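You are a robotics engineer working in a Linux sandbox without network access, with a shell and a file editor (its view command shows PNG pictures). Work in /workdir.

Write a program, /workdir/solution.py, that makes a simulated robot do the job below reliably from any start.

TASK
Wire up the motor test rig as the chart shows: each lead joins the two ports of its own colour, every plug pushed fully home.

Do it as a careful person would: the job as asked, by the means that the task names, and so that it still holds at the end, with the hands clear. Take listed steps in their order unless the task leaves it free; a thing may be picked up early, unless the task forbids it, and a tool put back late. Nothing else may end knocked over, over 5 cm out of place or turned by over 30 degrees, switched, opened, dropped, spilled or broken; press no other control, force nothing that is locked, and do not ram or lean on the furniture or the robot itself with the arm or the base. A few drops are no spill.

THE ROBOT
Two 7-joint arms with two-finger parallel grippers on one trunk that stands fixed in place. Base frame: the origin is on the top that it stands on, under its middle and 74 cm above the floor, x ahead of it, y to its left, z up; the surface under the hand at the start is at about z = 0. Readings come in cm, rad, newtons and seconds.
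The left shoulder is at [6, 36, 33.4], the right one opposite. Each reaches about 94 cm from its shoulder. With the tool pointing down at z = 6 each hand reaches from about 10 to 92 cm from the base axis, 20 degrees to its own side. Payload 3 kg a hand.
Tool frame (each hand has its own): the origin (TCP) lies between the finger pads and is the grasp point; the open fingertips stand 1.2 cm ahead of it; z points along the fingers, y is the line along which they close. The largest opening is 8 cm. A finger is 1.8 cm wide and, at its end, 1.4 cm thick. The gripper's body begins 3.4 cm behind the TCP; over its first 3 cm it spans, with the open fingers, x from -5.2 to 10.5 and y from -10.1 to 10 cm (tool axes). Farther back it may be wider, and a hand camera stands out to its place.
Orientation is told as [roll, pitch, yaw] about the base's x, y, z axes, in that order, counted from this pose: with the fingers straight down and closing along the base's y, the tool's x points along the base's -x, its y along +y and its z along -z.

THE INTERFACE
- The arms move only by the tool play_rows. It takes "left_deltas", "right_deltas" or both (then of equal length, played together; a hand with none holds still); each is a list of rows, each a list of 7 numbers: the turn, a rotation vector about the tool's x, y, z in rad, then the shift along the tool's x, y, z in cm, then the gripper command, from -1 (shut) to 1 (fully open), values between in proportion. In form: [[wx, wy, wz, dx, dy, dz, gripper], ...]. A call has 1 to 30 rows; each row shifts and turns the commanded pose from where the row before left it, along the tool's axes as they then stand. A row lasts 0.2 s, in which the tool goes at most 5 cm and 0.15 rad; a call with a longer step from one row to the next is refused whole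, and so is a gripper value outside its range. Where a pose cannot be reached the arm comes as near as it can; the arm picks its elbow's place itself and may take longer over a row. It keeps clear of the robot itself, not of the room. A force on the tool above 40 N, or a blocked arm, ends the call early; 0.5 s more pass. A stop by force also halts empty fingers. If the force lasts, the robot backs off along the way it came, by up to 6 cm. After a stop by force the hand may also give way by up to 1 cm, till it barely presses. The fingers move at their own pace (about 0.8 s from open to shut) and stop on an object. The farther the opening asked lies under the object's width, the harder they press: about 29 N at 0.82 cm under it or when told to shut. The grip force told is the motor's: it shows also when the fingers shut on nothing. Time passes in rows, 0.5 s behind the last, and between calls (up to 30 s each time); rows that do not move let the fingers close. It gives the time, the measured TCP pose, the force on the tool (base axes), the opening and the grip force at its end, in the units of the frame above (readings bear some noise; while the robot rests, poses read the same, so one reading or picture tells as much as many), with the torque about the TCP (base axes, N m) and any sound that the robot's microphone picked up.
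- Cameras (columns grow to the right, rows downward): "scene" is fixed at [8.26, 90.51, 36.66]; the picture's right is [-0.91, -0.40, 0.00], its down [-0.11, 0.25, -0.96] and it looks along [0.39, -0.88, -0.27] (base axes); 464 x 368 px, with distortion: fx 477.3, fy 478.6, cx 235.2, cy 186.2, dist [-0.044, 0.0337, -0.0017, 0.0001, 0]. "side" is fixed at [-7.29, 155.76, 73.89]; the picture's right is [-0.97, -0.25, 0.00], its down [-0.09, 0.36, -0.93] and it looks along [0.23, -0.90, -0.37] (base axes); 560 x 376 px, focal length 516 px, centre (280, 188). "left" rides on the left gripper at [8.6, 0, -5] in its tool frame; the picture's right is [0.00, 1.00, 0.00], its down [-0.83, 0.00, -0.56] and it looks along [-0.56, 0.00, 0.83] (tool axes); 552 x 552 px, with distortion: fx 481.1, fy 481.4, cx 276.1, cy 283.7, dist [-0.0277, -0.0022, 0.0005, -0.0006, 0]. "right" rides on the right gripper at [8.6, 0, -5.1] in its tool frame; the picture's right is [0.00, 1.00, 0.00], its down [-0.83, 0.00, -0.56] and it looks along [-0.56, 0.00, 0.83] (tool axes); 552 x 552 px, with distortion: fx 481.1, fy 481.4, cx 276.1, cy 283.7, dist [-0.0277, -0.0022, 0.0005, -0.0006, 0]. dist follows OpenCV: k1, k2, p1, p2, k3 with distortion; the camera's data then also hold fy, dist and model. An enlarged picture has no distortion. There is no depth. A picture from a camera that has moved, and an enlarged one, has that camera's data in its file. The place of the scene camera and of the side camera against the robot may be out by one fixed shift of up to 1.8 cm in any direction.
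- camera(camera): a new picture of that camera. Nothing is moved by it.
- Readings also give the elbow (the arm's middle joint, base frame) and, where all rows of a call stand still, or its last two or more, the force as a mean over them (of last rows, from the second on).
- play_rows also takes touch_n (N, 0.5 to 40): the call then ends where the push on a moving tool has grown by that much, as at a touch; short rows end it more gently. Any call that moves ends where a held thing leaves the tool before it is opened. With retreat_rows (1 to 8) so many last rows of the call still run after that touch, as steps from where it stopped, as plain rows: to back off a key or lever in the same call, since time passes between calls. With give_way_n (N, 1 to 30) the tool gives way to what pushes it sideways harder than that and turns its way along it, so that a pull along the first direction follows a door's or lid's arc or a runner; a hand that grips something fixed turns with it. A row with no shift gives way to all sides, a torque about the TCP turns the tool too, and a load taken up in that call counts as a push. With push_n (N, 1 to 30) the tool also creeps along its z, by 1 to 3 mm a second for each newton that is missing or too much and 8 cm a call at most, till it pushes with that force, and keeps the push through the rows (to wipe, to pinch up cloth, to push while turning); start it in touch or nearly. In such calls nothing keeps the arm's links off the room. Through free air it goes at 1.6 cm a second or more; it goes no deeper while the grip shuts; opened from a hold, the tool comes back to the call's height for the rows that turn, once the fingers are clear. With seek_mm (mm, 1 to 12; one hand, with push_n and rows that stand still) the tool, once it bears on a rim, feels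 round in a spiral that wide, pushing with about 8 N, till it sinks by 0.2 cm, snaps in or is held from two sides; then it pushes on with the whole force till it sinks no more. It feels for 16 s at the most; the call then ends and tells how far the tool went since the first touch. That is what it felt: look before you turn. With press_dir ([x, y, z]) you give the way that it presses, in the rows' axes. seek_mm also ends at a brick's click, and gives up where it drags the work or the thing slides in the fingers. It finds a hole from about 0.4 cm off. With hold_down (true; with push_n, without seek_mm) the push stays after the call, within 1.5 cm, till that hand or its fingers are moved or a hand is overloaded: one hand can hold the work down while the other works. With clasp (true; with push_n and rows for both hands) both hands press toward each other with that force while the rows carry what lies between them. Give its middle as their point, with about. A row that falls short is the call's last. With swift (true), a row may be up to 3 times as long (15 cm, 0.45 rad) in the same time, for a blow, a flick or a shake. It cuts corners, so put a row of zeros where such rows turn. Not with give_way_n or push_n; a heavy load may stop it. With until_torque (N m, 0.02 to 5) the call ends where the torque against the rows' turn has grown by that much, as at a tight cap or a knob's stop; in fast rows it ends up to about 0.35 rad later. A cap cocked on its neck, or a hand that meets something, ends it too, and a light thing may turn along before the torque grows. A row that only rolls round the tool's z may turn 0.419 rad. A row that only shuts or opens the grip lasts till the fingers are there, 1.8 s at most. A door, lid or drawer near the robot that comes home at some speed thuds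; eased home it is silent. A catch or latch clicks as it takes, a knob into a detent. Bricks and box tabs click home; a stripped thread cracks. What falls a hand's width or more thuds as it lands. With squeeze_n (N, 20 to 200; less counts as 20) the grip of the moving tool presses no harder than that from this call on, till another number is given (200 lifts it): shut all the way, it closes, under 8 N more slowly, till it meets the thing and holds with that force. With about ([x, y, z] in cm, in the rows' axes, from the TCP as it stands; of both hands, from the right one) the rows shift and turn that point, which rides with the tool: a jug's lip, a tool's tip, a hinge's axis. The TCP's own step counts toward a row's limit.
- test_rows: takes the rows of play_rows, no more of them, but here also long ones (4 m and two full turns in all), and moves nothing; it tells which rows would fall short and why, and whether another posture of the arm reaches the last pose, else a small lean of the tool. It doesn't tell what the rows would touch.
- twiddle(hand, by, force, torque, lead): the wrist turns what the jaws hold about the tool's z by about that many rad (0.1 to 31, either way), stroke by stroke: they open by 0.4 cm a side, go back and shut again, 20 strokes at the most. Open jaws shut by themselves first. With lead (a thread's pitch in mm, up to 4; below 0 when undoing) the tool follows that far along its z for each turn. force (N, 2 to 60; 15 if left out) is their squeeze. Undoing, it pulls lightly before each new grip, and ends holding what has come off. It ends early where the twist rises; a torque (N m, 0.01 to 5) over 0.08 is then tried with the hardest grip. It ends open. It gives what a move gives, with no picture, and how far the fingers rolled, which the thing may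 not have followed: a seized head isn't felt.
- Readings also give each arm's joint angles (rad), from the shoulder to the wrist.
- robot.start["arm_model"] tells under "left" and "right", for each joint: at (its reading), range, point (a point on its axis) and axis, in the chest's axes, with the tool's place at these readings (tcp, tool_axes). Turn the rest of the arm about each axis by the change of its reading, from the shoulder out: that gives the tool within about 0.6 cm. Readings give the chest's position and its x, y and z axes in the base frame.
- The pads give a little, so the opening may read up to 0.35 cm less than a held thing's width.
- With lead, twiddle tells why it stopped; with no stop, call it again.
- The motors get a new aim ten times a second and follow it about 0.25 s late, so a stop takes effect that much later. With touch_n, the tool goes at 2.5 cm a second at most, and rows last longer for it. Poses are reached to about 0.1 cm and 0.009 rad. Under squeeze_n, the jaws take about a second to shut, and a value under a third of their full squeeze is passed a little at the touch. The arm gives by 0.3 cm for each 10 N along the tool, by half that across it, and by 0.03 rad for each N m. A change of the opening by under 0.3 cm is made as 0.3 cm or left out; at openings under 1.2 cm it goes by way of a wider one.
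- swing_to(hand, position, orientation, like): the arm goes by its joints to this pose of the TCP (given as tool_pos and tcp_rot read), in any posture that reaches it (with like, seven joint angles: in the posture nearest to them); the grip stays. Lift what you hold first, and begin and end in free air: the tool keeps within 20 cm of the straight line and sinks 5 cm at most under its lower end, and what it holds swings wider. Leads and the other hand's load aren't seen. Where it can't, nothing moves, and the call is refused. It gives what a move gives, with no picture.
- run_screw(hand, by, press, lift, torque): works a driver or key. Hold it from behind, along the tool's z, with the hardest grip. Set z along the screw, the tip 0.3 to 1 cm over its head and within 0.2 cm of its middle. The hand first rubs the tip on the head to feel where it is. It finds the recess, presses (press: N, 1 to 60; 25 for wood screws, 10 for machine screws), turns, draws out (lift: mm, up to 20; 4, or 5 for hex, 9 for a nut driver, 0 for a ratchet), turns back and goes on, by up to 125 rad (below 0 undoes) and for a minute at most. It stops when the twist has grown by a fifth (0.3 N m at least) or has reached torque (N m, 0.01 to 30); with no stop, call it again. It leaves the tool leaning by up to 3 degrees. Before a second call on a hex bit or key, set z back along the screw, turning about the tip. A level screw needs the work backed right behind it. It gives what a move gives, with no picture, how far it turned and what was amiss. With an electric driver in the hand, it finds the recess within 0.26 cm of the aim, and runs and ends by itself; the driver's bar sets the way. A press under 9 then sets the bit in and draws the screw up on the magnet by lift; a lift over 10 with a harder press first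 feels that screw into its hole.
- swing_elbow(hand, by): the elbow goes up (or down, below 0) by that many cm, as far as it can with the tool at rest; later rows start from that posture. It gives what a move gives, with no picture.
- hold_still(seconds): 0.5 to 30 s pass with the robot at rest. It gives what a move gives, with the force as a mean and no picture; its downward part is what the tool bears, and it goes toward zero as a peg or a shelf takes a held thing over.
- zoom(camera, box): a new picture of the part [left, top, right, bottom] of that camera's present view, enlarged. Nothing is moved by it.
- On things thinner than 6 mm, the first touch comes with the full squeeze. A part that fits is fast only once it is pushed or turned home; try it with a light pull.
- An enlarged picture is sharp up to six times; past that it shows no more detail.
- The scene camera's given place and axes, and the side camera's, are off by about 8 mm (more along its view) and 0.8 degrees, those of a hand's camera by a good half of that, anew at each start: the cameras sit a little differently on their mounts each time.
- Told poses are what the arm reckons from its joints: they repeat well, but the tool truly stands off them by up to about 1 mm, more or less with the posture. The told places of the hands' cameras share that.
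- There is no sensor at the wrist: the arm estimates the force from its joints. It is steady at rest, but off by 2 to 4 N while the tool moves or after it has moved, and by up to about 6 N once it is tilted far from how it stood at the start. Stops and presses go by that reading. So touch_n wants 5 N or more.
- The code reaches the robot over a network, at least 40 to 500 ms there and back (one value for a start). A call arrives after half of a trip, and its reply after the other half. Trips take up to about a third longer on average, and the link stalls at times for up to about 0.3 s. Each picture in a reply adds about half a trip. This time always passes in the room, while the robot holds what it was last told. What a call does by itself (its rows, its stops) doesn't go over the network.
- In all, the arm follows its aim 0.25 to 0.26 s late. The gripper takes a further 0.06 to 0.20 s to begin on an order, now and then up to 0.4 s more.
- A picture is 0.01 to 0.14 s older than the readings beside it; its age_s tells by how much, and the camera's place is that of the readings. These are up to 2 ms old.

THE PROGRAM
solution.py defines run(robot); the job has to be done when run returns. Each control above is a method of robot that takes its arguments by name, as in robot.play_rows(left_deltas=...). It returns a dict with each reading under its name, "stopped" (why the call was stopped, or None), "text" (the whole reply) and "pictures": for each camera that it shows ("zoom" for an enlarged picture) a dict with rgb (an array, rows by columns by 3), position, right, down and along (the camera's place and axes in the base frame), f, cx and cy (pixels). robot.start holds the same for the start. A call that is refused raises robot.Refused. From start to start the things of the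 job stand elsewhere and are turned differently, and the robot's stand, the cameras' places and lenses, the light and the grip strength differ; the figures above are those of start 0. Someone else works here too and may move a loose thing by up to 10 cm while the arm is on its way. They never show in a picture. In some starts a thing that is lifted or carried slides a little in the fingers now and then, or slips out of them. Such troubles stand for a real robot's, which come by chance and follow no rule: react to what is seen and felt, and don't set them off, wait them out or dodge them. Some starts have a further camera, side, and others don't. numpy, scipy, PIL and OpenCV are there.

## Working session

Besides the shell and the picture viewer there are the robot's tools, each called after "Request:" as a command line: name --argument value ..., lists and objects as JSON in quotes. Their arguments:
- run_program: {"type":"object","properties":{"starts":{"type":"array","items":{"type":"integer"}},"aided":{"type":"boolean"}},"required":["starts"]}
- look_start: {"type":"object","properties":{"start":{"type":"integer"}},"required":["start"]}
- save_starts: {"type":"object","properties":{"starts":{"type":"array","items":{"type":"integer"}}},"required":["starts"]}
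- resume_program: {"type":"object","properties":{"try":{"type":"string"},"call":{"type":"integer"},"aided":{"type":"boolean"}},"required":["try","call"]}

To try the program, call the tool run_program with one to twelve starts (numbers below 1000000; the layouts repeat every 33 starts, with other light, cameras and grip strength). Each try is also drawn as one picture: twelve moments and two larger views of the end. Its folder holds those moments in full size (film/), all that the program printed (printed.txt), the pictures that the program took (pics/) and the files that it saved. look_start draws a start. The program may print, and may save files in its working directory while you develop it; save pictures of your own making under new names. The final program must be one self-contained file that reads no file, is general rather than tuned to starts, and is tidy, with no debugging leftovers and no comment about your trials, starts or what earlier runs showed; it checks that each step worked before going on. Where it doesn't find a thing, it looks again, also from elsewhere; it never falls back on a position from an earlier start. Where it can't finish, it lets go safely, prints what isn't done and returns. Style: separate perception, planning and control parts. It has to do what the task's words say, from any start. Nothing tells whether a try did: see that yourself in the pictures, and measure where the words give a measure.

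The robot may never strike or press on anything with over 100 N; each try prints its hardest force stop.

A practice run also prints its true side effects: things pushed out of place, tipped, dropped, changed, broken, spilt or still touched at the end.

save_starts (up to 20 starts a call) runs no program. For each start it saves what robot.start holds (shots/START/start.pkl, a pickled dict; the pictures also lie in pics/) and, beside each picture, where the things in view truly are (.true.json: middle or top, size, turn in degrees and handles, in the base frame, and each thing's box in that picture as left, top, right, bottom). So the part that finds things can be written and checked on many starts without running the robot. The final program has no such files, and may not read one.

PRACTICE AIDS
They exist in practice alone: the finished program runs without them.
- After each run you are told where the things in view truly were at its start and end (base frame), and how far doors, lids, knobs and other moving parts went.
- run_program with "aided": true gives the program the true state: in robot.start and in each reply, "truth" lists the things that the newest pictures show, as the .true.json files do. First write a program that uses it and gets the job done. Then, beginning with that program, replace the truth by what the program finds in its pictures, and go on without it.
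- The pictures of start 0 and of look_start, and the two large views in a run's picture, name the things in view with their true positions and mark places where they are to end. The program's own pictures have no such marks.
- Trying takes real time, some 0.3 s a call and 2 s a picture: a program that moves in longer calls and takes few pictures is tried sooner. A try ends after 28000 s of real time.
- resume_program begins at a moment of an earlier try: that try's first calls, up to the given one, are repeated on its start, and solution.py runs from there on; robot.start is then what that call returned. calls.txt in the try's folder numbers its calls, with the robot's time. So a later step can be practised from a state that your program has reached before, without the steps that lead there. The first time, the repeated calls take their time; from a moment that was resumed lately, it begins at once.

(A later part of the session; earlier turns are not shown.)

```bash
cd /workdir && cat src/g_plans.py
```

```text
CAMERA = make_pose((8.6, 0, -5), np.column_stack([(0, 1, 0), unit((-0.83, 0, -0.56)), unit((-0.56, 0, 0.83))]))
STRAIGHT_DOWN = 34 * DEG        # the tool's pitch at which its camera looks straight down
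FINGERTIP, PAD = 1.2, 1.8
HOVER = 5.0
PICK_OPENING, PINCH_OPENING, TAKE_OPENING, RELEASE_OPENING = 2.0, 3.2, 4.0, 1.7
ROLLS = np.arange(-180, 180, 15) * DEG
GRIP_DEPTHS = (1.3, 0.72, 0.4)
FRONT_GRIP = 0.7                # how much of a plug's body lies between the pads that pick it up

# How far out from the port and how high over its seat the hand goes to lay the free plug down.
LAYING_WAY = ((21, 18), (17, 14), (9, 8), (0, HOVER))
BEARINGS = np.array([flat(angle) for angle in np.arange(0, 360, 10) * DEG])

# An errand brings a plug to a port. Either the lead's other plug is home at the anchor, or layings has
# the cost of laying it down at each bearing from the port. curls has the cost of each bearing for the cable.
Errand = namedtuple("Errand", "shape port anchor_port anchor layings curls")
Pick = namedtuple("Pick", "cost hand way pose hover")
Insertion = namedtuple("Insertion", "cost roll pose hover")
Meeting = namedtuple("Meeting", "cost giving roll hover curl")


def cheapest(costs, count):
    """The indices of the lowest finite costs."""
    order = np.argsort(costs)[:count]
    return order[np.isfinite(costs[order])]


def viewing_pose(target, distance, yaw, pitch):
    pose = tool_pose((0, 0, 0), yaw, pitch)
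    camera = pose @ CAMERA
    return shifted(pose, target - distance * camera[:3, 2] - camera[:3, 3])


def rest_pose(side):
    return tool_pose((37, side * 37, 44), -side * 90 * DEG)


def slanted_poses(side, random, count=50000):
    """Random turns of a tool that points down and toward the other arm."""
    angles = random.uniform((0, 110 * DEG, -np.pi), (np.pi, 165 * DEG, np.pi), (count, 3)) * (-side, 1, 1)
    poses = np.tile(np.eye(4), (count, 1, 1))
    poses[:, :3, :3] = Rotation.from_euler("ZYZ", angles).as_matrix()
    return poses


def inline_hold(shape, depth):
    """A plug that points along the fingers, which reach so deep over its body."""
    return make_pose((0, 0, FINGERTIP + shape.shoulder - depth))


def hand_links(hold, grip):
    """For each roll, where the taker is in the giver's frame as a plug passes from the hold to the grip,
    and the gap between the hands."""
    links = hold @ np.array([turn("z", roll) for roll in ROLLS]) @ inverse(grip)
    giver, taker = hand_balls(PICK_OPENING), hand_balls(TAKE_OPENING)
    return links, ball_gap(giver[None, :, :3], giver[:, 3], apply(links, taker[:, :3]), taker[:, 3], False)


def seated_pose(rig, port, shape):
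    """A plug that is home in the port, its blade along the rig's y."""
    return rig @ make_pose(PORT_PLACES[port] - shape.pin * UP, np.array([(0, 1, 0), (1, 0, 0), (0, 0, -1)]))


def bearing_of(directions):
    """The index of the bearing that is nearest to each direction."""
    return (directions @ BEARINGS.T).argmax(-1)


def turning_cost(anchor):
    """The cost of each rad that an arm turns with a lead in its hand."""
    return 0.2 if anchor is None else 0.6


def laying_costs(layings, curl):
    """The cost of each bearing for the free plug if the cable tends to this side."""
    return layings + 4 * np.arccos(np.clip(BEARINGS @ unit(curl * (1, 1, 0)), -1, 1)) ** 2


class SlotSearch:
    """Where to try next for a slot that should take a blade at the mouth's pose, but may lie a little off."""

    def __init__(self, mouth):
        self.mouth = mouth
        steps = np.arange(-0.48, 0.49, 0.04)
        self.offsets = np.array(list(itertools.product(steps, steps, np.arange(-15, 16, 3) * DEG)))
        self.chances = (1 + ((self.offsets / (0.12, 0.12, 4 * DEG)) ** 2).sum(1) / 5) ** -4

    def best(self):
        x, y, twist = self.offsets[self.chances.argmax()]
        return self.mouth @ make_pose((x, y, 0)) @ turn("z", twist)

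    def rule_out(self, plug):
        for pose in (plug, self.best()):
            tried = inverse(self.mouth) @ pose
            misses = (self.offsets - (*tried[:2, 3], np.arctan2(tried[1, 0], tried[0, 0]))) / (0.09, 0.08, 7 * DEG)
            self.chances *= 1 - (0.9 if pose is plug else 0.3) * np.exp(-(misses ** 2).sum(1) ** 2)


class Planner(Router):
    """Chooses grasps, meetings of the hands, and ways to the ports."""

    def __init__(self, start, room, floor):
        super().__init__(start, room)
        self.floor = floor
        self.mishaps = np.zeros((0, 3))
        self.laid = np.zeros((len(PORTS), len(BEARINGS)))       # the cost of laying a lead as it was laid before
        self.slants = {hand: slanted_poses(arm.side, self.random) for hand, arm in self.arms.items()}
        self.rests = {hand: arm.postures(rest_pose(arm.side)[None])[0][0] for hand, arm in self.arms.items()}

    def note_mishap(self, place):
        self.mishaps = np.vstack([self.mishaps, place])

    def note_laying(self, port, out):
        self.laid[port] += 3 * np.maximum(BEARINGS @ out, 0) ** 8

    @contextlib.contextmanager
    def venture(self, place):
        """Note the place if what is done there fails."""
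        try:
            yield
        except Trouble:
            self.note_mishap(place)
            raise

    def dislike(self, places):
        """The cost of trying again where a step has failed."""
        gaps = length((places[..., None, :] - self.mishaps)[..., :2])
        return 3 * np.maximum(1 - gaps / 4, 0).sum(-1)

    def approaches(self, hand, poses, opening, back=0.0, near=None, pull=0.15):
        """For each pose: the posture there, the posture drawn back from it, and their cost."""
        arm = self.arms[hand]
        joints, cost = arm.postures(poses, near, pull)
        hover, reached = arm.follow(joints, backed(poses, back))
        room = np.minimum(self.room_clearance(hand, joints, opening, False), self.room_clearance(hand, hover, opening))
        cost = cost + arm.strain(hover) + 0.3 * np.maximum(2 - room, 0)
        return joints, hover, np.where(reached & (room > 0.3), cost, np.inf)

    def clear_of_partner(self, hand, joints, opening, partner=None):
        partner = self.rests[other(hand)] if partner is None else partner
        return self.arm_clearance(hand, joints, opening, partner[None], 8) > 2.5

    def follows(self, hand, joints, poses):
        """The postures in which the arm passes through the poses, as far as it freely can."""
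        arm, postures = self.arms[hand], [joints]
        for pose in poses:
            joints, reached = arm.follow(postures[-1][None], pose)
            if not reached[0] or arm.margins(joints).min() < min(0.2, arm.margins(postures[0]).min() - 0.02):
                break
            postures.append(joints[0])
        postures = np.array(postures)
        free = (self.room_clearance(hand, postures, 1, False) > 0.3) & self.clear_of_partner(hand, postures, 1)
        return postures[1:][np.cumprod(free[1:]) > 0]

    def lift(self, hand, joints, pose, load, toward=np.zeros(3)):
        """Where to lift a plug to from the pose: the share of the wanted way that the arm can go,
        the tool's pose there, and its posture."""
        end = apply(pose @ load.hold, (0, 0, -load.shape.end))
        if load.anchor is None:
            way = toward + max(Load.HANG + 0.5 - end[2], 0) * UP
        else:
            way = 3 * unit(load.anchor - end) * (1, 1, 0) + max(9 - end[2], 0) * UP
        best, first = (0, pose, joints), shifted(pose, min(way[2], 3) * UP)
        for aside in [np.zeros(3)] + [r * length(way) * flat(a * DEG) for r in (0.2, 0.4) for a in range(0, 360, 45)]:
            poses = [first, *straight(first, shifted(pose, way + aside), 2.5)]
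            postures = self.follows(hand, joints, poses)
            share = len(postures) / len(poses) - 0.01 * length(aside)
            if share > best[0]:
                best = (share, poses[len(postures) - 1], postures[-1])
            if len(postures) == len(poses):
                break
        return best

    def finger_clearance(self, poses, opening):
        balls = finger_balls(opening)
        return (self.room.distance(apply(poses, balls[:, :3])) - balls[:, 3]).min(-1)

    # --- picking up --------------------------------------------------------------------------------

    def lowered(self, pose, opening, bite, play):
        """The tool over a thing at the pose's place, with the fingertips at least a bite past it and
        some play left to the room; or None."""
        poses = np.array([backed(pose, FINGERTIP - past) for past in np.arange(0.6, bite, -0.04)])
        free = self.finger_clearance(poses, opening) > play
        return poses[free.argmax()] if free.any() else None

    def front_grasp(self, shape, plug, flip, lean, play=0.1):
        """The tool's pose that has the pads on the plug's front end. It is square to the plug but for
        the lean, which is over 0 toward the cable."""
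        pitch = -np.cos(flip) * (lean + np.arcsin(plug[2, 2]))
        place = apply(plug, (0, 0, -shape.pin - FRONT_GRIP / 2))
        pose = tool_pose(place, np.arctan2(plug[1, 2], plug[0, 2]) + flip, pitch)
        return self.lowered(pose @ make_pose((-np.cos(flip) * (PAD - FRONT_GRIP) / 2, 0, 0)), PICK_OPENING, 0.19, play)

    def clutter(self, tools, opening):
        """The cost of what lies under the open fingers: cables give way, but plugs do not."""
        strip = grid((-1, opening / 2 + 0.05), (1.01, opening / 2 + 1.5), 0.2, FINGERTIP).reshape(-1, 3)
        points = apply(tools, np.vstack([strip, strip * (1, -1, 1)]))
        leads, plugs = (self.floor.sample(points, cover).mean(-1) for cover in self.floor.cover())
        return 20 * leads + 80 * plugs

    def reachable(self, grasps, opening):
        """Picks from (cost, way, pose) of grasps, the best first. Places of repeated failures are left out."""
        poses = np.array([pose for *_, pose in grasps]).reshape(-1, 4, 4)
        dislikes = self.dislike(poses[:, :3, 3])
        fit = (dislikes < 4.5) & (self.hand_clearance(self.room.distance, poses, opening) > 0)
        costs = np.where(fit, dislikes + self.clutter(poses, opening), np.inf)
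        grasps = ranked((cost + more, way, pose) for (cost, way, pose), more in zip(grasps, costs))[:60]
        picks = []
        for hand in HANDS if grasps else ():
            joints, hover, strain = self.approaches(hand, np.array([pose for *_, pose in grasps]), opening, HOVER)
            strain[~self.clear_of_partner(hand, joints, opening)] = np.inf
            picks += [Pick(cost + more, hand, way, pose, posture)
                      for (cost, way, pose), posture, more in zip(grasps, hover, strain)]
        return ranked(picks)

    def picks(self, shape, plug):
        """The grasps by the plug's front end that leave room for the other hand, the best first."""
        grasps = []
        for way in itertools.product((0, np.pi), np.arange(-12, 19, 6) * DEG):
            pose = self.front_grasp(shape, plug, *way)
            if pose is not None:
                gaps = hand_links(inverse(pose) @ plug, inline_hold(shape, GRIP_DEPTHS[0]))[1]
                if gaps.max() > 0.7:
                    grasps.append((3 * abs(way[1]) + np.mean(gaps < 0.8), way, pose))
        return self.reachable(grasps, PICK_OPENING)

    def pinches(self, colour):
        """The grasps anywhere on a lead, the best first. Jaws that come in askew turn it as they shut."""
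        grasps = []
        for place, yaw in self.floor.strands(colour):
            place = place + self.room.floor_height(place) * UP
            for flip, skew in itertools.product((0, np.pi), np.arange(-45, 46, 15) * DEG):
                pose = self.lowered(tool_pose(place, yaw + flip + skew), PINCH_OPENING, 0.1, 0.02)
                if pose is not None:
                    grasps.append((2 * abs(skew) + 0.2 * max(8 - self.room.distance(place + 9 * UP), 0), None, pose))
        return self.reachable(grasps, PINCH_OPENING)

    def useful_picks(self, errand, plug, curl):
        """The grasps from which the plug can be brought to its port, the best first."""
        picks, tried = [], set()
        takers = {hand: self.takers_grip(other(hand), errand) for hand in HANDS}
        for pick in self.picks(errand.shape, plug):
            if (pick.hand, pick.way[0]) not in tried and takers[pick.hand]:
                tried.add((pick.hand, pick.way[0]))
                load = Load(errand.shape, inverse(pick.pose) @ plug, errand.anchor, curl @ pick.pose[:3, :3])
                share, _, joints = self.lift(pick.hand, pick.hover, pick.pose, load)
                for meeting in self.meetings(pick.hand, joints, load, errand, *takers[pick.hand], tries=30)[:1]:
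                    picks.append(pick._replace(cost=pick.cost + 6 * (1 - share) + meeting.cost))
        return ranked(picks)

    # --- plugging in -------------------------------------------------------------------------------

    def errand(self, shape, port, anchor_port):
        """The cable should keep off the open ports, and tend to where the lead's other plug is to be."""
        place, anchor = self.room.port(port), None if anchor_port is None else self.room.port(anchor_port)
        roots = np.array([place] if anchor is None else [place, (place + anchor) / 2])
        cables = (roots[:, None, None] + np.arange(2, 8)[:, None, None] * BEARINGS).reshape(-1, len(BEARINGS), 3)
        curls = sum(np.maximum(1 - length((cables - self.room.port(index))[..., :2]).min(0) / 3, 0)
                    for index in range(len(PORTS)) if index != port and index not in self.room.seated)
        if anchor is not None:
            return Errand(shape, port, anchor_port, anchor, None, curls + np.maximum(BEARINGS @ unit(place - anchor), 0))
        layings = self.layings(shape, port)
        curls = curls + np.array([laying_costs(layings, curl).min() for curl in BEARINGS])
        return Errand(shape, port, None, None, layings, curls)

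    def insertions(self, hand, errand, hold, rolls, near=None, curl=None, play=-0.15):
        """The ways to push a held plug home that leave the fingers so much play, the best first."""
        seat = seated_pose(self.room.rig, errand.port, errand.shape)
        poses = np.array([seat @ turn("z", roll) @ inverse(hold) for roll in rolls])
        fingers = self.finger_clearance(poses, RELEASE_OPENING)
        rolls, poses, fingers = (np.array(column)[fingers > play] for column in (rolls, poses, fingers))
        if not len(poses):
            return []
        joints, hover, cost = self.approaches(hand, poses, RELEASE_OPENING, HOVER, near, turning_cost(errand.anchor))
        cost[~self.clear_of_partner(hand, joints, RELEASE_OPENING)] = np.inf
        cost += np.maximum(0.5 - fingers, 0) + 20 * np.maximum(0.1 - fingers, 0)
        if curl is not None:
            cost += errand.curls[bearing_of(poses[:, :3, :3] @ curl)]
        return ranked(map(Insertion, cost, rolls, poses, hover))

    def takers_grip(self, hand, errand):
        """The deepest grip that leaves the hand a fair choice of ways to bring the plug home, and those ways."""
        options = []
        for shallowness, depth in enumerate(GRIP_DEPTHS):
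            grip = inline_hold(errand.shape, depth)
            insertions = self.insertions(hand, errand, grip, ROLLS, play=0.2)
            if insertions:
                options.append((shallowness ** 2 - np.sqrt(len(insertions)), grip, insertions))
        return ranked(options)[0][1:] if options else None

    def entries(self, errand, load, tool, favoured):
        """Ways to bring a plug over its port, each as shifts from the tool's pose at the seat, the best first.

        A plug that comes straight down on a cable traps it; one that comes in from the side pushes it away."""
        shape, mouth = errand.shape, self.room.port(errand.port) + 2 * UP
        last = (shape.pin + 0.4) * UP
        options = [(-4 if load.anchor is None and self.room.loop_distance(mouth) > 1 else -1, 0 * UP, [last])]
        for side in BEARINGS[::3]:
            for rise in (0, 0.6, 1.5):
                poses = np.array([shifted(tool, last + rise * UP + far * side) for far in np.arange(0.5, 3.6, 0.5)])
                plug = self.room.distance(shape.points(poses @ load.hold, 0, shape.pin + 0.3, shape.shoulder - 0.5))
                if ((plug > (0.35, 0.7, 0.7)).all()
                        and (self.hand_clearance(self.room.distance, poses, 2 * shape.radius) > 0.2).all()):
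                    cost = rise - 1.5 - side @ favoured - 0.4 * min(self.room.loop_distance(mouth + 3.5 * side), 2)
                    low = last + rise * UP
                    options.append((cost, side, [3.5 * side + HOVER * UP, 3.5 * side + low, low, last]))
                    break
        while options:
            (_, tried, shifts), *rest = ranked(options)
            options = [(cost + 3 * max(side @ tried, 0) ** 2, side, more) for cost, side, more in rest]
            yield shifts

    def standing_grasps(self, shape, port, cable):
        """(cost, hand, grip, insertion) of the ways to take a plug in its port, the best first."""
        errand, options = Errand(shape, port, *[None] * 4), []
        for hand in HANDS:
            grip, insertions = self.takers_grip(hand, errand) or (None, ())
            options += [(way.cost + 4 * abs(way.pose[:3, 1] @ cable), hand, grip, way) for way in insertions]
        return ranked(options)

    # --- handing over ------------------------------------------------------------------------------

    def meetings(self, giver, joints, load, errand, grip, insertions, tries=80):
        """The ways to pass a plug on from the giver in this posture, the best first.

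        The taker comes along the plug from behind, with the cable hanging out between its fingers."""
        taker, pull = other(giver), turning_cost(load.anchor)
        now = self.arms[giver].poses(joints[None])[0]
        cost, gives, takes, rolls, cables = self.meeting_poses(giver, load, grip, (now @ load.hold)[:3, 3])
        outlets = np.sign(np.sum(takes[:, :3, 0] * cables, 1))
        curls = ((gives[:, :3, :3] @ load.curl)[:, None] @ takes[:, :3, :3])[:, 0]
        curls = unit(curls + 0.4 * outlets[:, None] * (1, 0, 0))
        onward = np.array([np.where(np.abs(np.sin(rolls - way.roll)) * load.shape.keyed < 0.01, way.cost, np.inf)
                           + errand.curls[bearing_of(curls @ way.pose[:3, :3].T)]
                           + pull * angle_between(takes, way.pose) for way in insertions])
        cost += 0.5 * (outlets > 0)
        guess = cost + onward.min(0) + pull * angle_between(gives, now)
        best = cheapest(guess, 20 * tries)
        for poses, opening in ((gives[best], PICK_OPENING), (takes[best], TAKE_OPENING)):
            room = self.hand_clearance(self.room.distance, poses, opening)
            loops = self.hand_clearance(self.room.loop_distance, poses, opening)
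            for column in (cost, guess):
                column[best] += np.where(room > 0.5, 0.3 * np.maximum(2 - room, 0) + 0.25 * np.maximum(-loops, 0), np.inf)
        best = best[cheapest(guess[best] + self.random.uniform(0, 1, len(best)), tries)]
        if not len(best):
            return []
        ways = [insertions[i] for i in onward[:, best].argmin(0)]
        giving, _, giving_cost = self.approaches(giver, gives[best], PICK_OPENING, HOVER, joints, pull)
        taking, hover, taking_cost = self.approaches(taker, takes[best], TAKE_OPENING, HOVER,
                                                     np.array([way.hover for way in ways]), pull)
        cost = cost[best] + giving_cost + taking_cost + [
            way.cost + errand.curls[bearing_of(way.pose[:3, :3] @ curl)] for way, curl in zip(ways, curls[best])]
        cost[self.arm_clearance(taker, taking, TAKE_OPENING, giving, PICK_OPENING, False) < 0.3] = np.inf
        return ranked(map(Meeting, cost, giving, rolls[best], hover, curls[best]))

    def meeting_poses(self, giver, load, grip, near):
        """Random meetings in which the hands form a V: their cost, the giver's and the taker's poses,
        the taker's roll about the plug, and which way the cable hangs."""
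        side = self.arms[giver].side
        links, gaps = hand_links(load.hold, grip)
        choice = self.random.choice(np.flatnonzero(gaps >= min(gaps.max(), 0.8)), len(self.slants[giver]))
        gives = self.slants[giver]
        pointing = (gives[:, :3, :3] @ links[choice, :3, 2:3])[..., 0]
        fit = (pointing[:, 2] < -0.3) & (side * pointing[:, 1] > -0.1) & (gaps[choice] > 0.4)
        gives, choice = gives[fit], choice[fit]
        plugs = gives @ load.hold
        cost, ends, cables = self.meeting_places(load, plugs[:, :3, 2], near)
        gives = shifted(gives, ends - apply(plugs, (0, 0, -load.shape.end)))
        takes = gives @ links[choice]
        askew = np.abs(np.sum(unit(np.cross(plugs[:, :3, 2], cables)) * takes[:, :3, 0], 1))
        cost += 2 * askew + side * (gives[:, 1, 2] - takes[:, 1, 2]) + 0.6 * np.maximum(2 - gaps[choice], 0)
        fit = np.isfinite(cost) & (askew < 0.6)
        return cost[fit], gives[fit], takes[fit], ROLLS[choice[fit]], cables[fit]

    def meeting_places(self, load, axes, near):
        """Random places for the ends of plugs that point along the axes: their cost, the places,
        and which way the cable hangs."""
        if load.anchor is None:
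            ends = self.random.uniform((18, -28, Load.HANG), (42, 28, Load.HANG + 4), axes.shape)
            cables = np.tile(-UP, (len(axes), 1))
            cost = 0.4 * np.maximum(7 - self.room.rig_distance(ends * (1, 1, 0)), 0)
        else:
            ends = load.anchor + self.random.uniform((-14, -14, 6), (14, 14, 17), axes.shape)
            cables = unit(unit(load.anchor + 3 * UP - ends) - 0.5 * UP)
            span = length(ends - 2 * axes - load.anchor - 5 * UP)
            cost = np.where(span < 14, 0.15 * np.abs(span - 11), np.inf)
        return cost + 0.08 * length(ends - near) + 1.5 * np.maximum(np.sum(axes * cables, 1) - 0.5, 0), ends, cables

    # --- laying the free end down ------------------------------------------------------------------

    def awkwardness(self, colour, places, yaws):
        """How hard a plug would be to take that lay at each place and pointed along its yaw."""
        heights = self.room.floor_height(places)
        tools = np.array([tool_pose(place + 1.5 * flat(yaw) + (height + 1.9) * UP, yaw)
                          for place, yaw, height in zip(places, yaws, heights)])
        rooms = [self.hand_clearance(self.room.distance, tools @ turn("z", flip), PICK_OPENING) for flip in (0, np.pi)]
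        return (8 * (np.max(rooms, 0) < 0.3) + 1 * (np.min(rooms, 0) < 0.3) + 2 * heights + self.dislike(places)
                + 6 * self.floor.sample(places, self.floor.crowding(colour))
                + 0.5 * np.maximum(2 - self.room.loop_distance(places + 3 * UP), 0))

    def layings(self, shape, port):
        """For each bearing from the port, the cost of laying the lead's free plug down there.
        The plug comes to rest some way off that bearing, so the neighbouring ones count too."""
        foot, yaws = self.room.port(port) * (1, 1, 0), np.arctan2(BEARINGS[:, 1], BEARINGS[:, 0])
        costs = np.mean([self.awkwardness(shape.colour, foot + far * BEARINGS, yaws) for far in (9, 11, 13, 15)], 0)
        weights = np.maximum(BEARINGS @ BEARINGS.T - np.cos(45 * DEG), 0)
        track = foot + np.arange(10, 25)[:, None, None] * BEARINGS
        costs = weights @ costs / weights.sum(1) + 2 * self.floor.sample(track, self.floor.crowding(shape.colour)).mean(0)
        return np.where(self.room.distance(track + 1.5 * UP).min(0) > 0.9, costs + self.laid[port], np.inf)

    def lay_downs(self, hand, errand, insertions, curl):
        """Ways to the port that draw the lead's free plug over a bare patch till it lies there, the best
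        first. Each is its first posture, its poses, and the insertion that it leads to."""
        options = []
        for way in insertions:
            costs = laying_costs(errand.layings, way.pose[:3, :3] @ curl)
            options += [(way.cost + cost - costs.min(), out, way) for cost, out in zip(costs, BEARINGS)]
        for _, out, way in ranked(options)[:60]:
            for lean in np.array((0, 20, 40)) * DEG:
                poses = [shifted(tilted(way.pose, np.cross(out, UP) * lean * far / 21), far * out + z * UP)
                         for far, z in LAYING_WAY]
                backward = np.concatenate([straight(b, a, 4) for a, b in zip(poses, poses[1:])][::-1])
                postures = self.follows(hand, way.hover, backward)
                if len(postures) == len(backward):
                    yield postures[-1], poses, way
                    break

    def bare_patches(self, colour, near):
        """Where a loose lead may be laid: the cost, the place of its held part, and the way it is drawn there."""
        places, yaws = grid((8, -36), (48, 37), 2, 0), np.arange(0, 360, 45) * DEG
        costs = np.mean([self.awkwardness(colour, places.reshape(-1, 3), np.full(places[..., 0].size, yaw))
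                         for yaw in yaws[::2]], 0).reshape(places.shape[:2])
        costs = np.float32(costs + 0.3 * np.maximum(18 - places[..., 0], 0))
        patches = []
        for place, yaw in itertools.product(places[1:-1:2, 1:-1:2].reshape(-1, 3), yaws):
            strip = place + apply(turn("z", yaw), grid((-18, -4), (4.1, 4.1), 2, 0).reshape(-1, 3))
            cells = (strip - places[0, 0])[:, 1::-1] / 2
            if (cells >= 0).all() and (cells <= np.array(costs.shape[::-1]) - 1).all():
                patches.append((lookup(costs, cells).mean() + 0.06 * length(place - near), place, flat(yaw)))
        return ranked(patches)

    def set_downs(self, hand, joints, load):
        """Ways to put a held lead on the table, the best first: each its first posture and its poses."""
        if load.anchor is None:
            patches = self.bare_patches(load.shape.colour, self.arms[hand].poses(joints[None])[0, :3, 3])
            run, drop = 16, Load.HANG
        else:
            port = length(self.room.port(slice(None)) - load.anchor).argmin()
            patches = ranked(zip(self.layings(load.shape, port), load.anchor * (1, 1, 0) + 13 * BEARINGS, BEARINGS))
            run, drop = 3, 7
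        lowest = np.vstack([(0, 0, FINGERTIP), apply(load.hold, (0, 0, 0))])[:, 2].max()
        for _, place, out in patches[:12]:
            height = self.room.floor_height(place) + lowest + 0.7
            poses = np.array([tool_pose(place + height * UP, yaw) for yaw in np.arange(0, 360, 30) * DEG])
            low, _, cost = self.approaches(hand, poses, 6, HOVER, joints, turning_cost(load.anchor))
            cost -= 2 * (poses @ load.hold)[:, :3, 2] @ out
            for _, posture, pose in ranked(zip(cost, low, poses))[:3]:
                way = [shifted(pose, drop * UP - run * out), shifted(pose, 2 * UP - out), pose]
                backward = np.concatenate([straight(way[2], way[1], 4), straight(way[1], way[0], 4)])
                postures = self.follows(hand, posture, backward)
                if len(postures) == len(backward):
                    yield postures[-1], way
                    break
```

```bash
cd /workdir && cat src/e_arm.py src/f_room.py src/h1_hands.py src/h2_eyes.py
```

```text
# =============================================================================
# Planning: the arms, the room, and ways through it
# =============================================================================

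def finger_balls(opening):
    """The fingers as balls (x, y, z, radius) in the tool frame."""
    y = opening / 2
    return np.array([ball for s in (-1, 1) for ball in (
        *[(x, s * (y + d), 0.85, 0.36) for x in (-0.56, 0.56) for d in (0.35, 1.05)],
        (0, s * (y + 0.8), -0.3, 0.95), (0, s * (y + 1.3), -2.2, 1.3))])


FINGER_BALLS = len(finger_balls(0))
PALM_BALLS = np.array([*[(x, y, -4.2, 0.8) for x in (-1.25, 1.25) for y in np.linspace(-9.4, 9.4, 11)],
                       *[(0, y, -7.2, 3.1) for y in np.linspace(-7.2, 7.2, 7)],
                       *[(x, y, -9.0, 1.0) for x in (-1.6, 1.6) for y in (-9.3, 9.3)],
                       *[(-4.4, y, z, 0.85) for y in (-1.2, 1.2) for z in (-6.3, -8.5)],
                       (9.0, 0, -5.7, 1.8), (7.0, 0, -7.6, 0.8), (5.5, 0, -9.0, 0.8),
                       (0, 6.5, -13.5, 2.8), (0, 0, -13.0, 4.8), (0, 0, -18.0, 5.0), (0, 0, -23.5, 5.5)])


def hand_balls(opening):
    return np.vstack([finger_balls(opening), PALM_BALLS])


def ball_gap(centres, radii, other_centres, other_radii, fingers=True):
    """The least gap between the balls of two hands or arms, with or without that between their fingers."""
    squares = ((centres ** 2).sum(-1)[:, :, None] + (other_centres ** 2).sum(-1)[:, None]
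               - 2 * centres @ other_centres.swapaxes(1, 2))
    gaps = np.sqrt(np.maximum(squares, 0)) - radii[:, None] - other_radii
    if not fingers:
        gaps[:, :FINGER_BALLS, :FINGER_BALLS] = np.inf
    return gaps.min((1, 2))


class Arm:
    """Kinematics of one arm, for many postures at once."""

    def __init__(self, start, hand):
        model = start["arm_model"][hand]
        chest = make_pose(start["chest position"], np.array(start["chest axes"]).T)
        self.side = 1 if hand == "left" else -1
        self.at = np.array(model["at"])
        self.points = apply(chest, model["point"])
        self.axes = unit(np.array(model["axis"]) @ chest[:3, :3].T)
        self.tool = chest @ make_pose(model["tcp"], Rotation.from_matrix(np.array(model["tool_axes"]).T).as_matrix())
        self.low, self.high = np.array(model["range"]).T
        self.skew = np.array([np.cross(np.eye(3), axis) for axis in self.axes])

    def frames(self, joints):
        """The tool's poses, and a point on each joint's axis with that axis."""
        change = (joints - self.at)[..., None, None]
        turns = np.eye(3) + np.sin(change) * self.skew + (1 - np.cos(change)) * (self.skew @ self.skew)
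        axes, shift = np.tile(np.eye(3), (len(joints), 1, 1)), np.zeros((len(joints), 3))
        points, lines = [], []
        for i in range(7):
            points.append(axes @ self.points[i] + shift)
            lines.append(axes @ self.axes[i])
            axes = axes @ turns[:, i]
            shift = points[-1] - axes @ self.points[i]
        poses = np.tile(np.eye(4), (len(joints), 1, 1))
        poses[:, :3, :3], poses[:, :3, 3] = axes @ self.tool[:3, :3], axes @ self.tool[:3, 3] + shift
        return poses, np.stack(points, 1), np.stack(lines, 1)

    def poses(self, joints):
        return self.frames(joints)[0]

    def margins(self, joints):
        return np.minimum(joints - self.low, self.high - joints)

    def step(self, joints, goals, ease=0.0, damping=1e-4, turning=1.0):
        """One least-squares step toward the goals; ease moves the elbow toward a restful posture."""
        poses, points, lines = self.frames(joints)
        jacobian = np.concatenate([np.cross(lines, poses[:, None, :3, 3] - points) / 100, turning * lines], 2)
        spin = Rotation.from_matrix(goals[..., :3, :3] @ poses[:, :3, :3].transpose(0, 2, 1)).as_rotvec()
        error = np.concatenate([(goals[..., :3, 3] - poses[:, :3, 3]) / 100, turning * spin], 1)
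        wish = np.maximum(0.55 - (joints - self.low), 0) - np.maximum(0.55 - (self.high - joints), 0)
        wish[:, 2] -= 0.12 * joints[:, 2]
        elbow = points[:, 3]
        outward = self.side * np.cross(lines[:, :3], elbow[:, None] - points[:, :3])[..., 1]
        wish[:, :3] += 0.003 * outward * (np.clip(self.side * elbow[:, 1:2], 20, 36) - self.side * elbow[:, 1:2])
        wish *= ease
        need = error - (wish[:, None] @ jacobian)[:, 0]
        gram = jacobian.transpose(0, 2, 1) @ jacobian + damping * np.eye(6)
        move = wish + (jacobian @ np.linalg.solve(gram, need[..., None]))[..., 0]
        return joints + move / np.maximum(1, np.abs(move).max(1, keepdims=True) / 0.6), length(error)

    def follow(self, joints, goals):
        """The postures that the arm takes by itself on a short way to the goals."""
        for _ in range(4):
            joints, error = self.step(joints, goals)
        return joints, error < 3e-3

    def strain(self, joints):
        """How awkward postures are; infinite where they will not do."""
        margins = self.margins(joints)
        elbow = self.frames(joints)[1][:, 3]
        cost = (np.maximum(1 - margins / 0.5, 0) ** 2).sum(1) + 0.2 * joints[:, 2] ** 2
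        fit = (margins > [0.2, 0.2, 0.2, 0.07, 0.25, 0.27, 0.27]).all(1)
        return np.where(fit & (elbow[:, 2] > 42) & (np.abs(elbow[:, 1] * self.side - 26) < 13), cost, np.inf)

    def postures(self, goals, near=None, pull=0.15):
        """The best posture for each goal, and its cost: its strain, and pull for each rad away from near."""
        seeds = np.array([[0.5, 0.2, 0, 2.3, a, 0.8, b] for a in (-1.6, 0, 1.6) for b in (-2.8, -0.8, 1.2)])
        joints, targets = np.tile(seeds, (len(goals), 1)), np.repeat(goals, len(seeds), 0)
        for i in range(26):
            joints, error = self.step(joints, targets, ease=0.7 * (i < 22), damping=2e-3 if i < 18 else 1e-4)
            joints = np.clip(joints, self.low, self.high)
        cost = np.where(error < 2e-3, self.strain(joints), np.inf).reshape(len(goals), -1)
        joints = joints.reshape(len(goals), -1, 7)
        if near is not None:
            cost = cost + pull * length(joints - near[..., None, :])
        return joints[np.arange(len(goals)), cost.argmin(1)], cost.min(1)

    def balls(self, joints, opening):
        """Centres and radii of balls that fill the arm, the hand first."""
        poses, points, lines = self.frames(joints)
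        hand = hand_balls(opening)
        shoulder, upper, elbow, wrist = (points[:, i] for i in (0, 2, 3, 4))
        along, across = -self.side * lines[:, 4], lines[:, 5]
        links = [(wrist, 5.5), (wrist + 8 * across, 5.5), (wrist - 9 * along + 8 * across, 4.0),
                 (wrist - 17 * along + 6 * across, 4.5), (wrist - 25 * along + across, 6.0),
                 (wrist - 33 * along, 6.5), (elbow - 5 * lines[:, 3], 6.5), (elbow + 5 * lines[:, 3], 6.5),
                 (0.25 * shoulder + 0.75 * upper, 7.0)]
        centres = np.concatenate([apply(poses, hand[:, :3]), np.stack([c for c, _ in links], 1)], 1)
        return centres, np.r_[hand[:, 3], [r for _, r in links]]
class Room:
    """What stands around the hands. Distances have each thing's safety margin taken off."""

    def __init__(self):
        self.rig = None
        self.chart = None
        self.seated = {}        # the ports that hold a plug: the direction in which its cable leaves
        self.loops = []         # the pairs of ports that a lead joins

    def chart_distance(self, points):
        if self.chart is None:
            x, side, z = points[..., 0] - 45, -np.inf, points[..., 2]
        else:
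            x, y, z = np.moveaxis(apply(inverse(self.chart), points), -1, 0)
            side = np.abs(y) - CHART_WIDTH / 2
        face = z * np.sin(CHART_LEAN) - x * np.cos(CHART_LEAN)
        outside = np.stack(np.broadcast_arrays(face, side, z - CHART_HEIGHT), -1)
        return length(np.maximum(outside, 0)) + np.minimum(outside.max(-1), 0) - 1.0

    def rig_distance(self, points):
        if self.rig is None:
            return points[..., 2] - 6
        local = apply(inverse(self.rig), points)
        distances = [box_distance(local, *box) for box in [RIG_PLATE] + RIG_PARTS]
        distances += [box_distance(local, port, port + 3.0 * UP) - 0.6 for port in PORT_PLACES[list(self.seated)]]
        return np.min(distances, 0)

    def port(self, index):
        return apply(self.rig, PORT_PLACES[index])

    def loop_distance(self, points):
        """The distance from where the plugged leads may stand; they yield, but are best kept away from."""
        distances = [np.full(points.shape[:-1], 99.0)]
        for ports in self.loops:
            corners = np.array([self.port(port) + far * self.seated[port] for port in ports for far in (0, 6)])
            distances.append(box_distance(points, corners.min(0), corners.max(0) + 5 * UP) - 2)
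        return np.min(distances, 0)

    @staticmethod
    def fixed_distance(points):
        """The table, the robot's stand and the bounds of the work space."""
        x, y, z = np.moveaxis(points, -1, 0)
        mirrored = np.stack([x, np.abs(y), z], -1)
        return np.min([z, y + 53, 74 - x,
                       box_distance(points, (-20, -2, 0), (2, 2, 12)) - 3.8,
                       box_distance(points, (-30, 0, 0), (-3, 0, 100)) - 6.5,
                       box_distance(mirrored, (-5, 36, 0), (6, 36, 8)) - 10.5,
                       box_distance(mirrored, (6, 36, 0), (6, 36, 30)) - 10.1,
                       length(mirrored - (6, 36, 33)) - 14.0,
                       box_distance(points, (14, 41, 0), (80, 80, 3.5)),
                       box_distance(points, (14, 52, 0), (80, 80, 14)),
                       box_distance(points, (47, 41, 0), (80, 80, 27))], 0)

    def distance(self, points):
        return np.min([self.fixed_distance(points), self.chart_distance(points), self.rig_distance(points)], 0)

    def floor_height(self, points):
        """The height of the table or of the rig's plate under the points."""
        return RIG_PLATE[1][2] * (box_distance(apply(inverse(self.rig), points) * (1, 1, 0), *RIG_PLATE) < 0.02)

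    def in_sight(self, points, eye):
        """Whether nothing stands on the points or between them and the eye."""
        rays = unit(eye - points)
        return np.min([self.distance(points + d * rays) for d in np.arange(0, 5, 0.7)], 0) > -0.1


class Load:
    """A plug in a hand. Its lead either hangs free or ends in a port, the anchor."""

    HANG = 25.0
    TETHER = CABLE_LENGTH - 4.5

    def __init__(self, shape, hold, anchor=None, curl=np.zeros(3)):
        self.shape, self.hold, self.anchor = shape, hold, anchor
        self.curl = curl        # the side to which the cable tends, in the tool's axes

    def leeway(self, room, poses):
        """How far the hand may still go before the plug strikes, the cable pulls, or its free end catches."""
        tip, end = np.moveaxis(self.shape.points(poses @ self.hold, 0, self.shape.end), 1, 0)
        rows = [room.distance(tip) - 2, room.loop_distance(tip)]
        if self.anchor is not None:
            return rows + [self.TETHER - length(end - self.anchor - 3.3 * UP)]
        foot = end - 21 * UP
        return rows + [end[:, 2] - self.HANG,
                       np.min([room.rig_distance(foot), room.loop_distance(foot), room.chart_distance(foot)], 0) - 3]


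class Router:
    """Checks postures against the room and the other arm, and finds ways between them."""

    ROOMY = 1.5

    def __init__(self, start, room):
        self.arms = {hand: Arm(start, hand) for hand in HANDS}
        self.room = room
        self.random = np.random.default_rng(0)

    def room_clearance(self, hand, joints, opening, fingers=True):
        centres, radii = self.arms[hand].balls(joints, opening)
        return (self.room.distance(centres) - radii)[:, 0 if fingers else FINGER_BALLS:-1].min(1)

    @staticmethod
    def hand_clearance(distance, poses, opening):
        balls = hand_balls(opening)
        return (distance(apply(poses, balls[:, :3])) - balls[:, 3]).min(-1)

    def arm_clearance(self, hand, joints, opening, partner_joints, partner_opening, fingers=True):
        return ball_gap(*self.arms[hand].balls(joints, opening),
                        *self.arms[other(hand)].balls(partner_joints, partner_opening), fingers)

    def route(self, hand, state, goal, load=None):
        """Postures on a free way from the arm's state to the goal posture, or None.

        state gives each hand's (joints, opening)."""
        arm = self.arms[hand]
        (start, opening), (partner, partner_opening) = state[hand], state[other(hand)]

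        def measures(joints):
            poses, points, _ = arm.frames(joints)
            return np.array([self.room_clearance(hand, joints, opening) - self.ROOMY,
                             self.arm_clearance(hand, joints, opening, partner[None], partner_opening) - 2.5,
                             10 * (arm.margins(joints).min(1) - 0.12),
                             points[:, 3, 1] * arm.side - 12,
                             self.hand_clearance(self.room.loop_distance, poses, opening),
                             *(load.leeway(self.room, poses) if load else ())])

        floor = np.minimum(measures(np.array([start, goal])).min(1) - 0.15, 0)

        def faults(joints, spare=0.0):
            return length(np.maximum(floor[:, None] + spare - measures(joints), 0).T)

        ways = [joint_line(start, goal)]
        while faults(ways[-1][::4]).any() or faults(ways[-1]).any():
            if len(ways) == 40:
                ways.sort(key=lambda way: faults(way[::3]).sum())
                eased = (way for trial in ways[:4] if (way := self.eased(trial, faults)) is not None)
                return next((self.corners(arm, way, faults) for way in eased), None)
            ways.append(self.trial_way(arm, start, goal, min(len(ways) / 20, 1.0)))
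        return self.corners(arm, ways[-1], faults)

    @staticmethod
    def eased(way, faults):
        """The way bent, step by step, till it has no faults; or None."""
        share = np.linspace(0, 1, len(way))
        spare = np.tile(1.2 * np.sqrt(share * (1 - share)), 8)
        for round_ in range(30):
            probes = way + 0.01 * np.eye(8, 7, -1)[:, None]
            levels = faults(probes.reshape(-1, 7), spare).reshape(8, -1)
            slopes = (levels[1:] - levels[0]).T / 0.01
            moves = -slopes * (levels[0] / ((slopes ** 2).sum(1) + 9))[:, None]
            blend = np.exp(-((share[:, None] - share) / (0.1 + 0.1 * (round_ % 2))) ** 2) * (levels[0] + 0.01)
            moves = blend @ moves / blend.sum(1, keepdims=True) * np.minimum(8 * share * (1 - share), 1)[:, None]
            way = way + moves / max(1, np.abs(moves).max() / 0.15)
            way[1:-1] = (way[:-2] + 6 * way[1:-1] + way[2:]) / 8
            run = np.r_[0, np.cumsum(length(np.diff(way, axis=0)))]
            way = np.column_stack([np.interp(share * run[-1], run, joint) for joint in way.T])
            if not faults(way).any():
                return way
        return None

    def trial_way(self, arm, start, goal, spread):
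        """A way on which the tool keeps to a straight line but for a random bulge."""
        joints = joint_line(start, goal)
        share = np.linspace(0, 1, len(joints))[:, None]
        bulge = np.sin(np.pi * share) ** self.random.uniform(0.6, 1)
        ends = arm.poses(np.array([start, goal]))[:, :3, 3]
        detour = self.random.normal((-3, 3 * arm.side, 5), 7) * spread * self.random.uniform()
        places = ends[0] + share * (ends[1] - ends[0]) + bulge * detour
        inner = (joints + bulge * self.random.normal(0, 0.5 * spread, 7))[1:-1]
        for _ in range(4):
            goals = arm.poses(inner)
            goals[:, :3, 3] = places[1:-1]
            inner = arm.step(inner, goals, turning=0.15)[0]
        return np.vstack([start, inner, goal])

    @staticmethod
    def corners(arm, way, faults):
        """As few postures of the way as keep each swing between them short and free."""
        corners, at = [], 0
        while at < len(way) - 1:
            to = len(way) - 1
            while to > at + 1:
                if np.abs(way[to] - way[at]).max() < 1.3:
                    line = joint_line(way[at], way[to])
                    heights = arm.poses(line)[:, 2, 3]
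                    if heights.min() > min(heights[0], heights[-1]) - 3 and not faults(line).any():
                        break
                to = at + max(1, (to - at) * 4 // 5)
            corners.append(way[to])
            at = to
        return corners


def joint_line(start, goal):
    return np.linspace(start, goal, int(np.clip(np.abs(goal - start).max() / 0.04, 12, 70)))
# =============================================================================
# Control
# =============================================================================

class Hands:
    """The robot's calls, with its latest readings and the hands' commanded openings."""

    def __init__(self, robot):
        self.robot = robot
        self.reading = robot.start
        self.opening = {hand: 8.0 for hand in HANDS}
        self.pops = 0           # how often a plug was heard to come out

    def call(self, tool, **arguments):
        self.reading = getattr(self.robot, tool)(**arguments)
        self.pops += self.heard("pop")

    def pose(self, hand):
        roll, pitch, yaw = self.reading[hand + "_tcp_rot"]
        return tool_pose(self.reading[hand + "_tool_pos"], yaw, pitch, roll)

    def joints(self, hand):
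        return np.array(self.reading[hand + "_joint angles"])

    def width(self, hand):
        return self.reading[hand + "_grip_width"]

    def state(self):
        return {hand: (self.joints(hand), self.width(hand)) for hand in HANDS}

    def heard(self, sound):
        return any(line.startswith("heard") and sound in line for line in self.reading["text"].splitlines())

    def play(self, hand, poses, **options):
        """Lead the tool through the poses; tells why it was stopped, if it was."""
        steps = inverse(np.concatenate([self.pose(hand)[None], poses[:-1]])) @ poses
        rows = np.column_stack([Rotation.from_matrix(steps[:, :3, :3]).as_rotvec(), steps[:, :3, 3],
                                np.full(len(steps), self.opening[hand] / 4 - 1)])
        rows[:, :6] = rows[:, :6].round(6)
        for first in range(0, len(rows), 30):
            self.call("play_rows", **{hand + "_deltas": rows[first:first + 30].tolist()}, **options)
            if self.reading["stopped"]:
                break
        return self.reading["stopped"]

    def slide(self, hand, goal, step=2.5):
        self.trace(hand, [goal], step)

    def trace(self, hand, corners, step):
        """Go straight from corner to corner; the last has to be reached."""
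        legs = [straight(a, b, step) for a, b in zip([self.pose(hand), *corners], corners)]
        stopped, goal = self.play(hand, np.concatenate(legs)), corners[-1]
        if stopped or length((self.pose(hand) - goal)[:3, 3]) > 0.6 or angle_between(self.pose(hand), goal) > 0.06:
            raise Trouble(f"the {hand} hand did not get there ({stopped or 'out of reach'})")

    def shift(self, hand, by, step=2.5):
        self.slide(hand, shifted(self.pose(hand), by), step)

    def stand(self, hand, rows=1, **options):
        return self.play(hand, np.array([self.pose(hand)] * rows), **options)

    def fingers(self, hand, opening):
        if opening != self.opening[hand] or abs(opening - self.width(hand)) > 0.3:
            self.opening[hand] = opening
            self.stand(hand)

    def press(self, hand, force, **options):
        """Push straight down till the force is reached; tells whether a plug snapped in."""
        self.stand(hand, 2, push_n=force, press_dir=(-self.pose(hand)[2, :3]).tolist(), **options)
        return self.heard("snap")

    def touch(self, hand, goal):
        """Go slowly toward the goal till the hand meets something."""
        self.play(hand, straight(self.pose(hand), goal, 0.08), touch_n=7)

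    def rock(self, hand, force, spin, pivot):
        """Keep pushing while the tool turns about a point in its frame; tells whether a plug snapped in."""
        grip = self.opening[hand] / 4 - 1
        rows = [[*(spin / 5).tolist(), 0, 0, 0, grip]] * 5 + [[0, 0, 0, 0, 0, 0, grip]] * 3
        self.call("play_rows", **{hand + "_deltas": rows}, push_n=force, about=pivot.tolist())
        return self.heard("snap")

    def swing(self, hand, arm, joints):
        """Go to the posture by the joints; where the robot declines that, lead the tool along the same way."""
        poses = arm.poses(joint_line(self.joints(hand), joints))
        try:
            self.call("swing_to", hand=hand, position=poses[-1, :3, 3].tolist(), like=joints.tolist(),
                      orientation=Rotation.from_matrix(poses[-1, :3, :3] @ TOOL_DOWN).as_euler("xyz").tolist())
        except self.robot.Refused:
            self.trace(hand, poses[1:], 3)
        if self.reading["stopped"]:
            raise Trouble(f"the {hand} arm was stopped ({self.reading['stopped']})")

    def picture(self, hand):
        return self.robot.camera(camera=hand)["pictures"][hand]

    def enlarged(self, hand, box):
        return self.robot.zoom(camera=hand, box=[int(round(v)) for v in box])["pictures"]["zoom"]
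class Eyes:
    """The hands' cameras, with what is known of their mounts and colours."""

    def __init__(self, hands, arms):
        self.hands, self.arms = hands, arms
        self.lenses = {hand: View(hands.reading["pictures"][hand]) for hand in HANDS}
        self.fittings = {hand: inverse(hands.pose(hand)) @ self.lenses[hand].told for hand in HANDS}
        self.mounts = {hand: np.eye(4) for hand in HANDS}
        self.palettes = dict.fromkeys(HANDS)

    def robot_balls(self, hand):
        """The hand's fingers and the other arm, which its camera may see."""
        partner, fingers = other(hand), finger_balls(self.hands.width(hand))
        centres, radii = self.arms[partner].balls(self.hands.joints(partner)[None], self.hands.width(partner))
        return np.vstack([centres[0], apply(self.hands.pose(hand), fingers[:, :3])]), np.r_[radii, fingers[:, 3]]

    def view(self, hand):
        return View(self.hands.picture(hand), self.mounts[hand], self.robot_balls(hand), self.palettes[hand])

    def close_view(self, hand, point, size):
        """An enlarged picture of a region `size` wide around the point."""
        lens = self.lenses[hand]
        lens.pose = self.hands.pose(hand) @ self.fittings[hand] @ self.mounts[hand]
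        bounds = np.array(lens.image.shape[1::-1])
        half = np.clip(lens.scale(point) * size / 2, bounds[0] / 12, bounds.min() / 2)
        middle = np.clip(lens.project(point), half, bounds - half)
        picture = self.hands.enlarged(hand, np.r_[middle - half, middle + half])
        return View(picture, self.mounts[hand], self.robot_balls(hand), self.palettes[hand])

    def grip_view(self, hand, holder, point, size):
        """A close view of what the holder has in its fingers; the point and the view are in that tool's frame."""
        tool = self.hands.pose(holder)
        view = self.close_view(hand, apply(tool, point), size)
        view.pose = inverse(tool) @ view.pose
        return view
```

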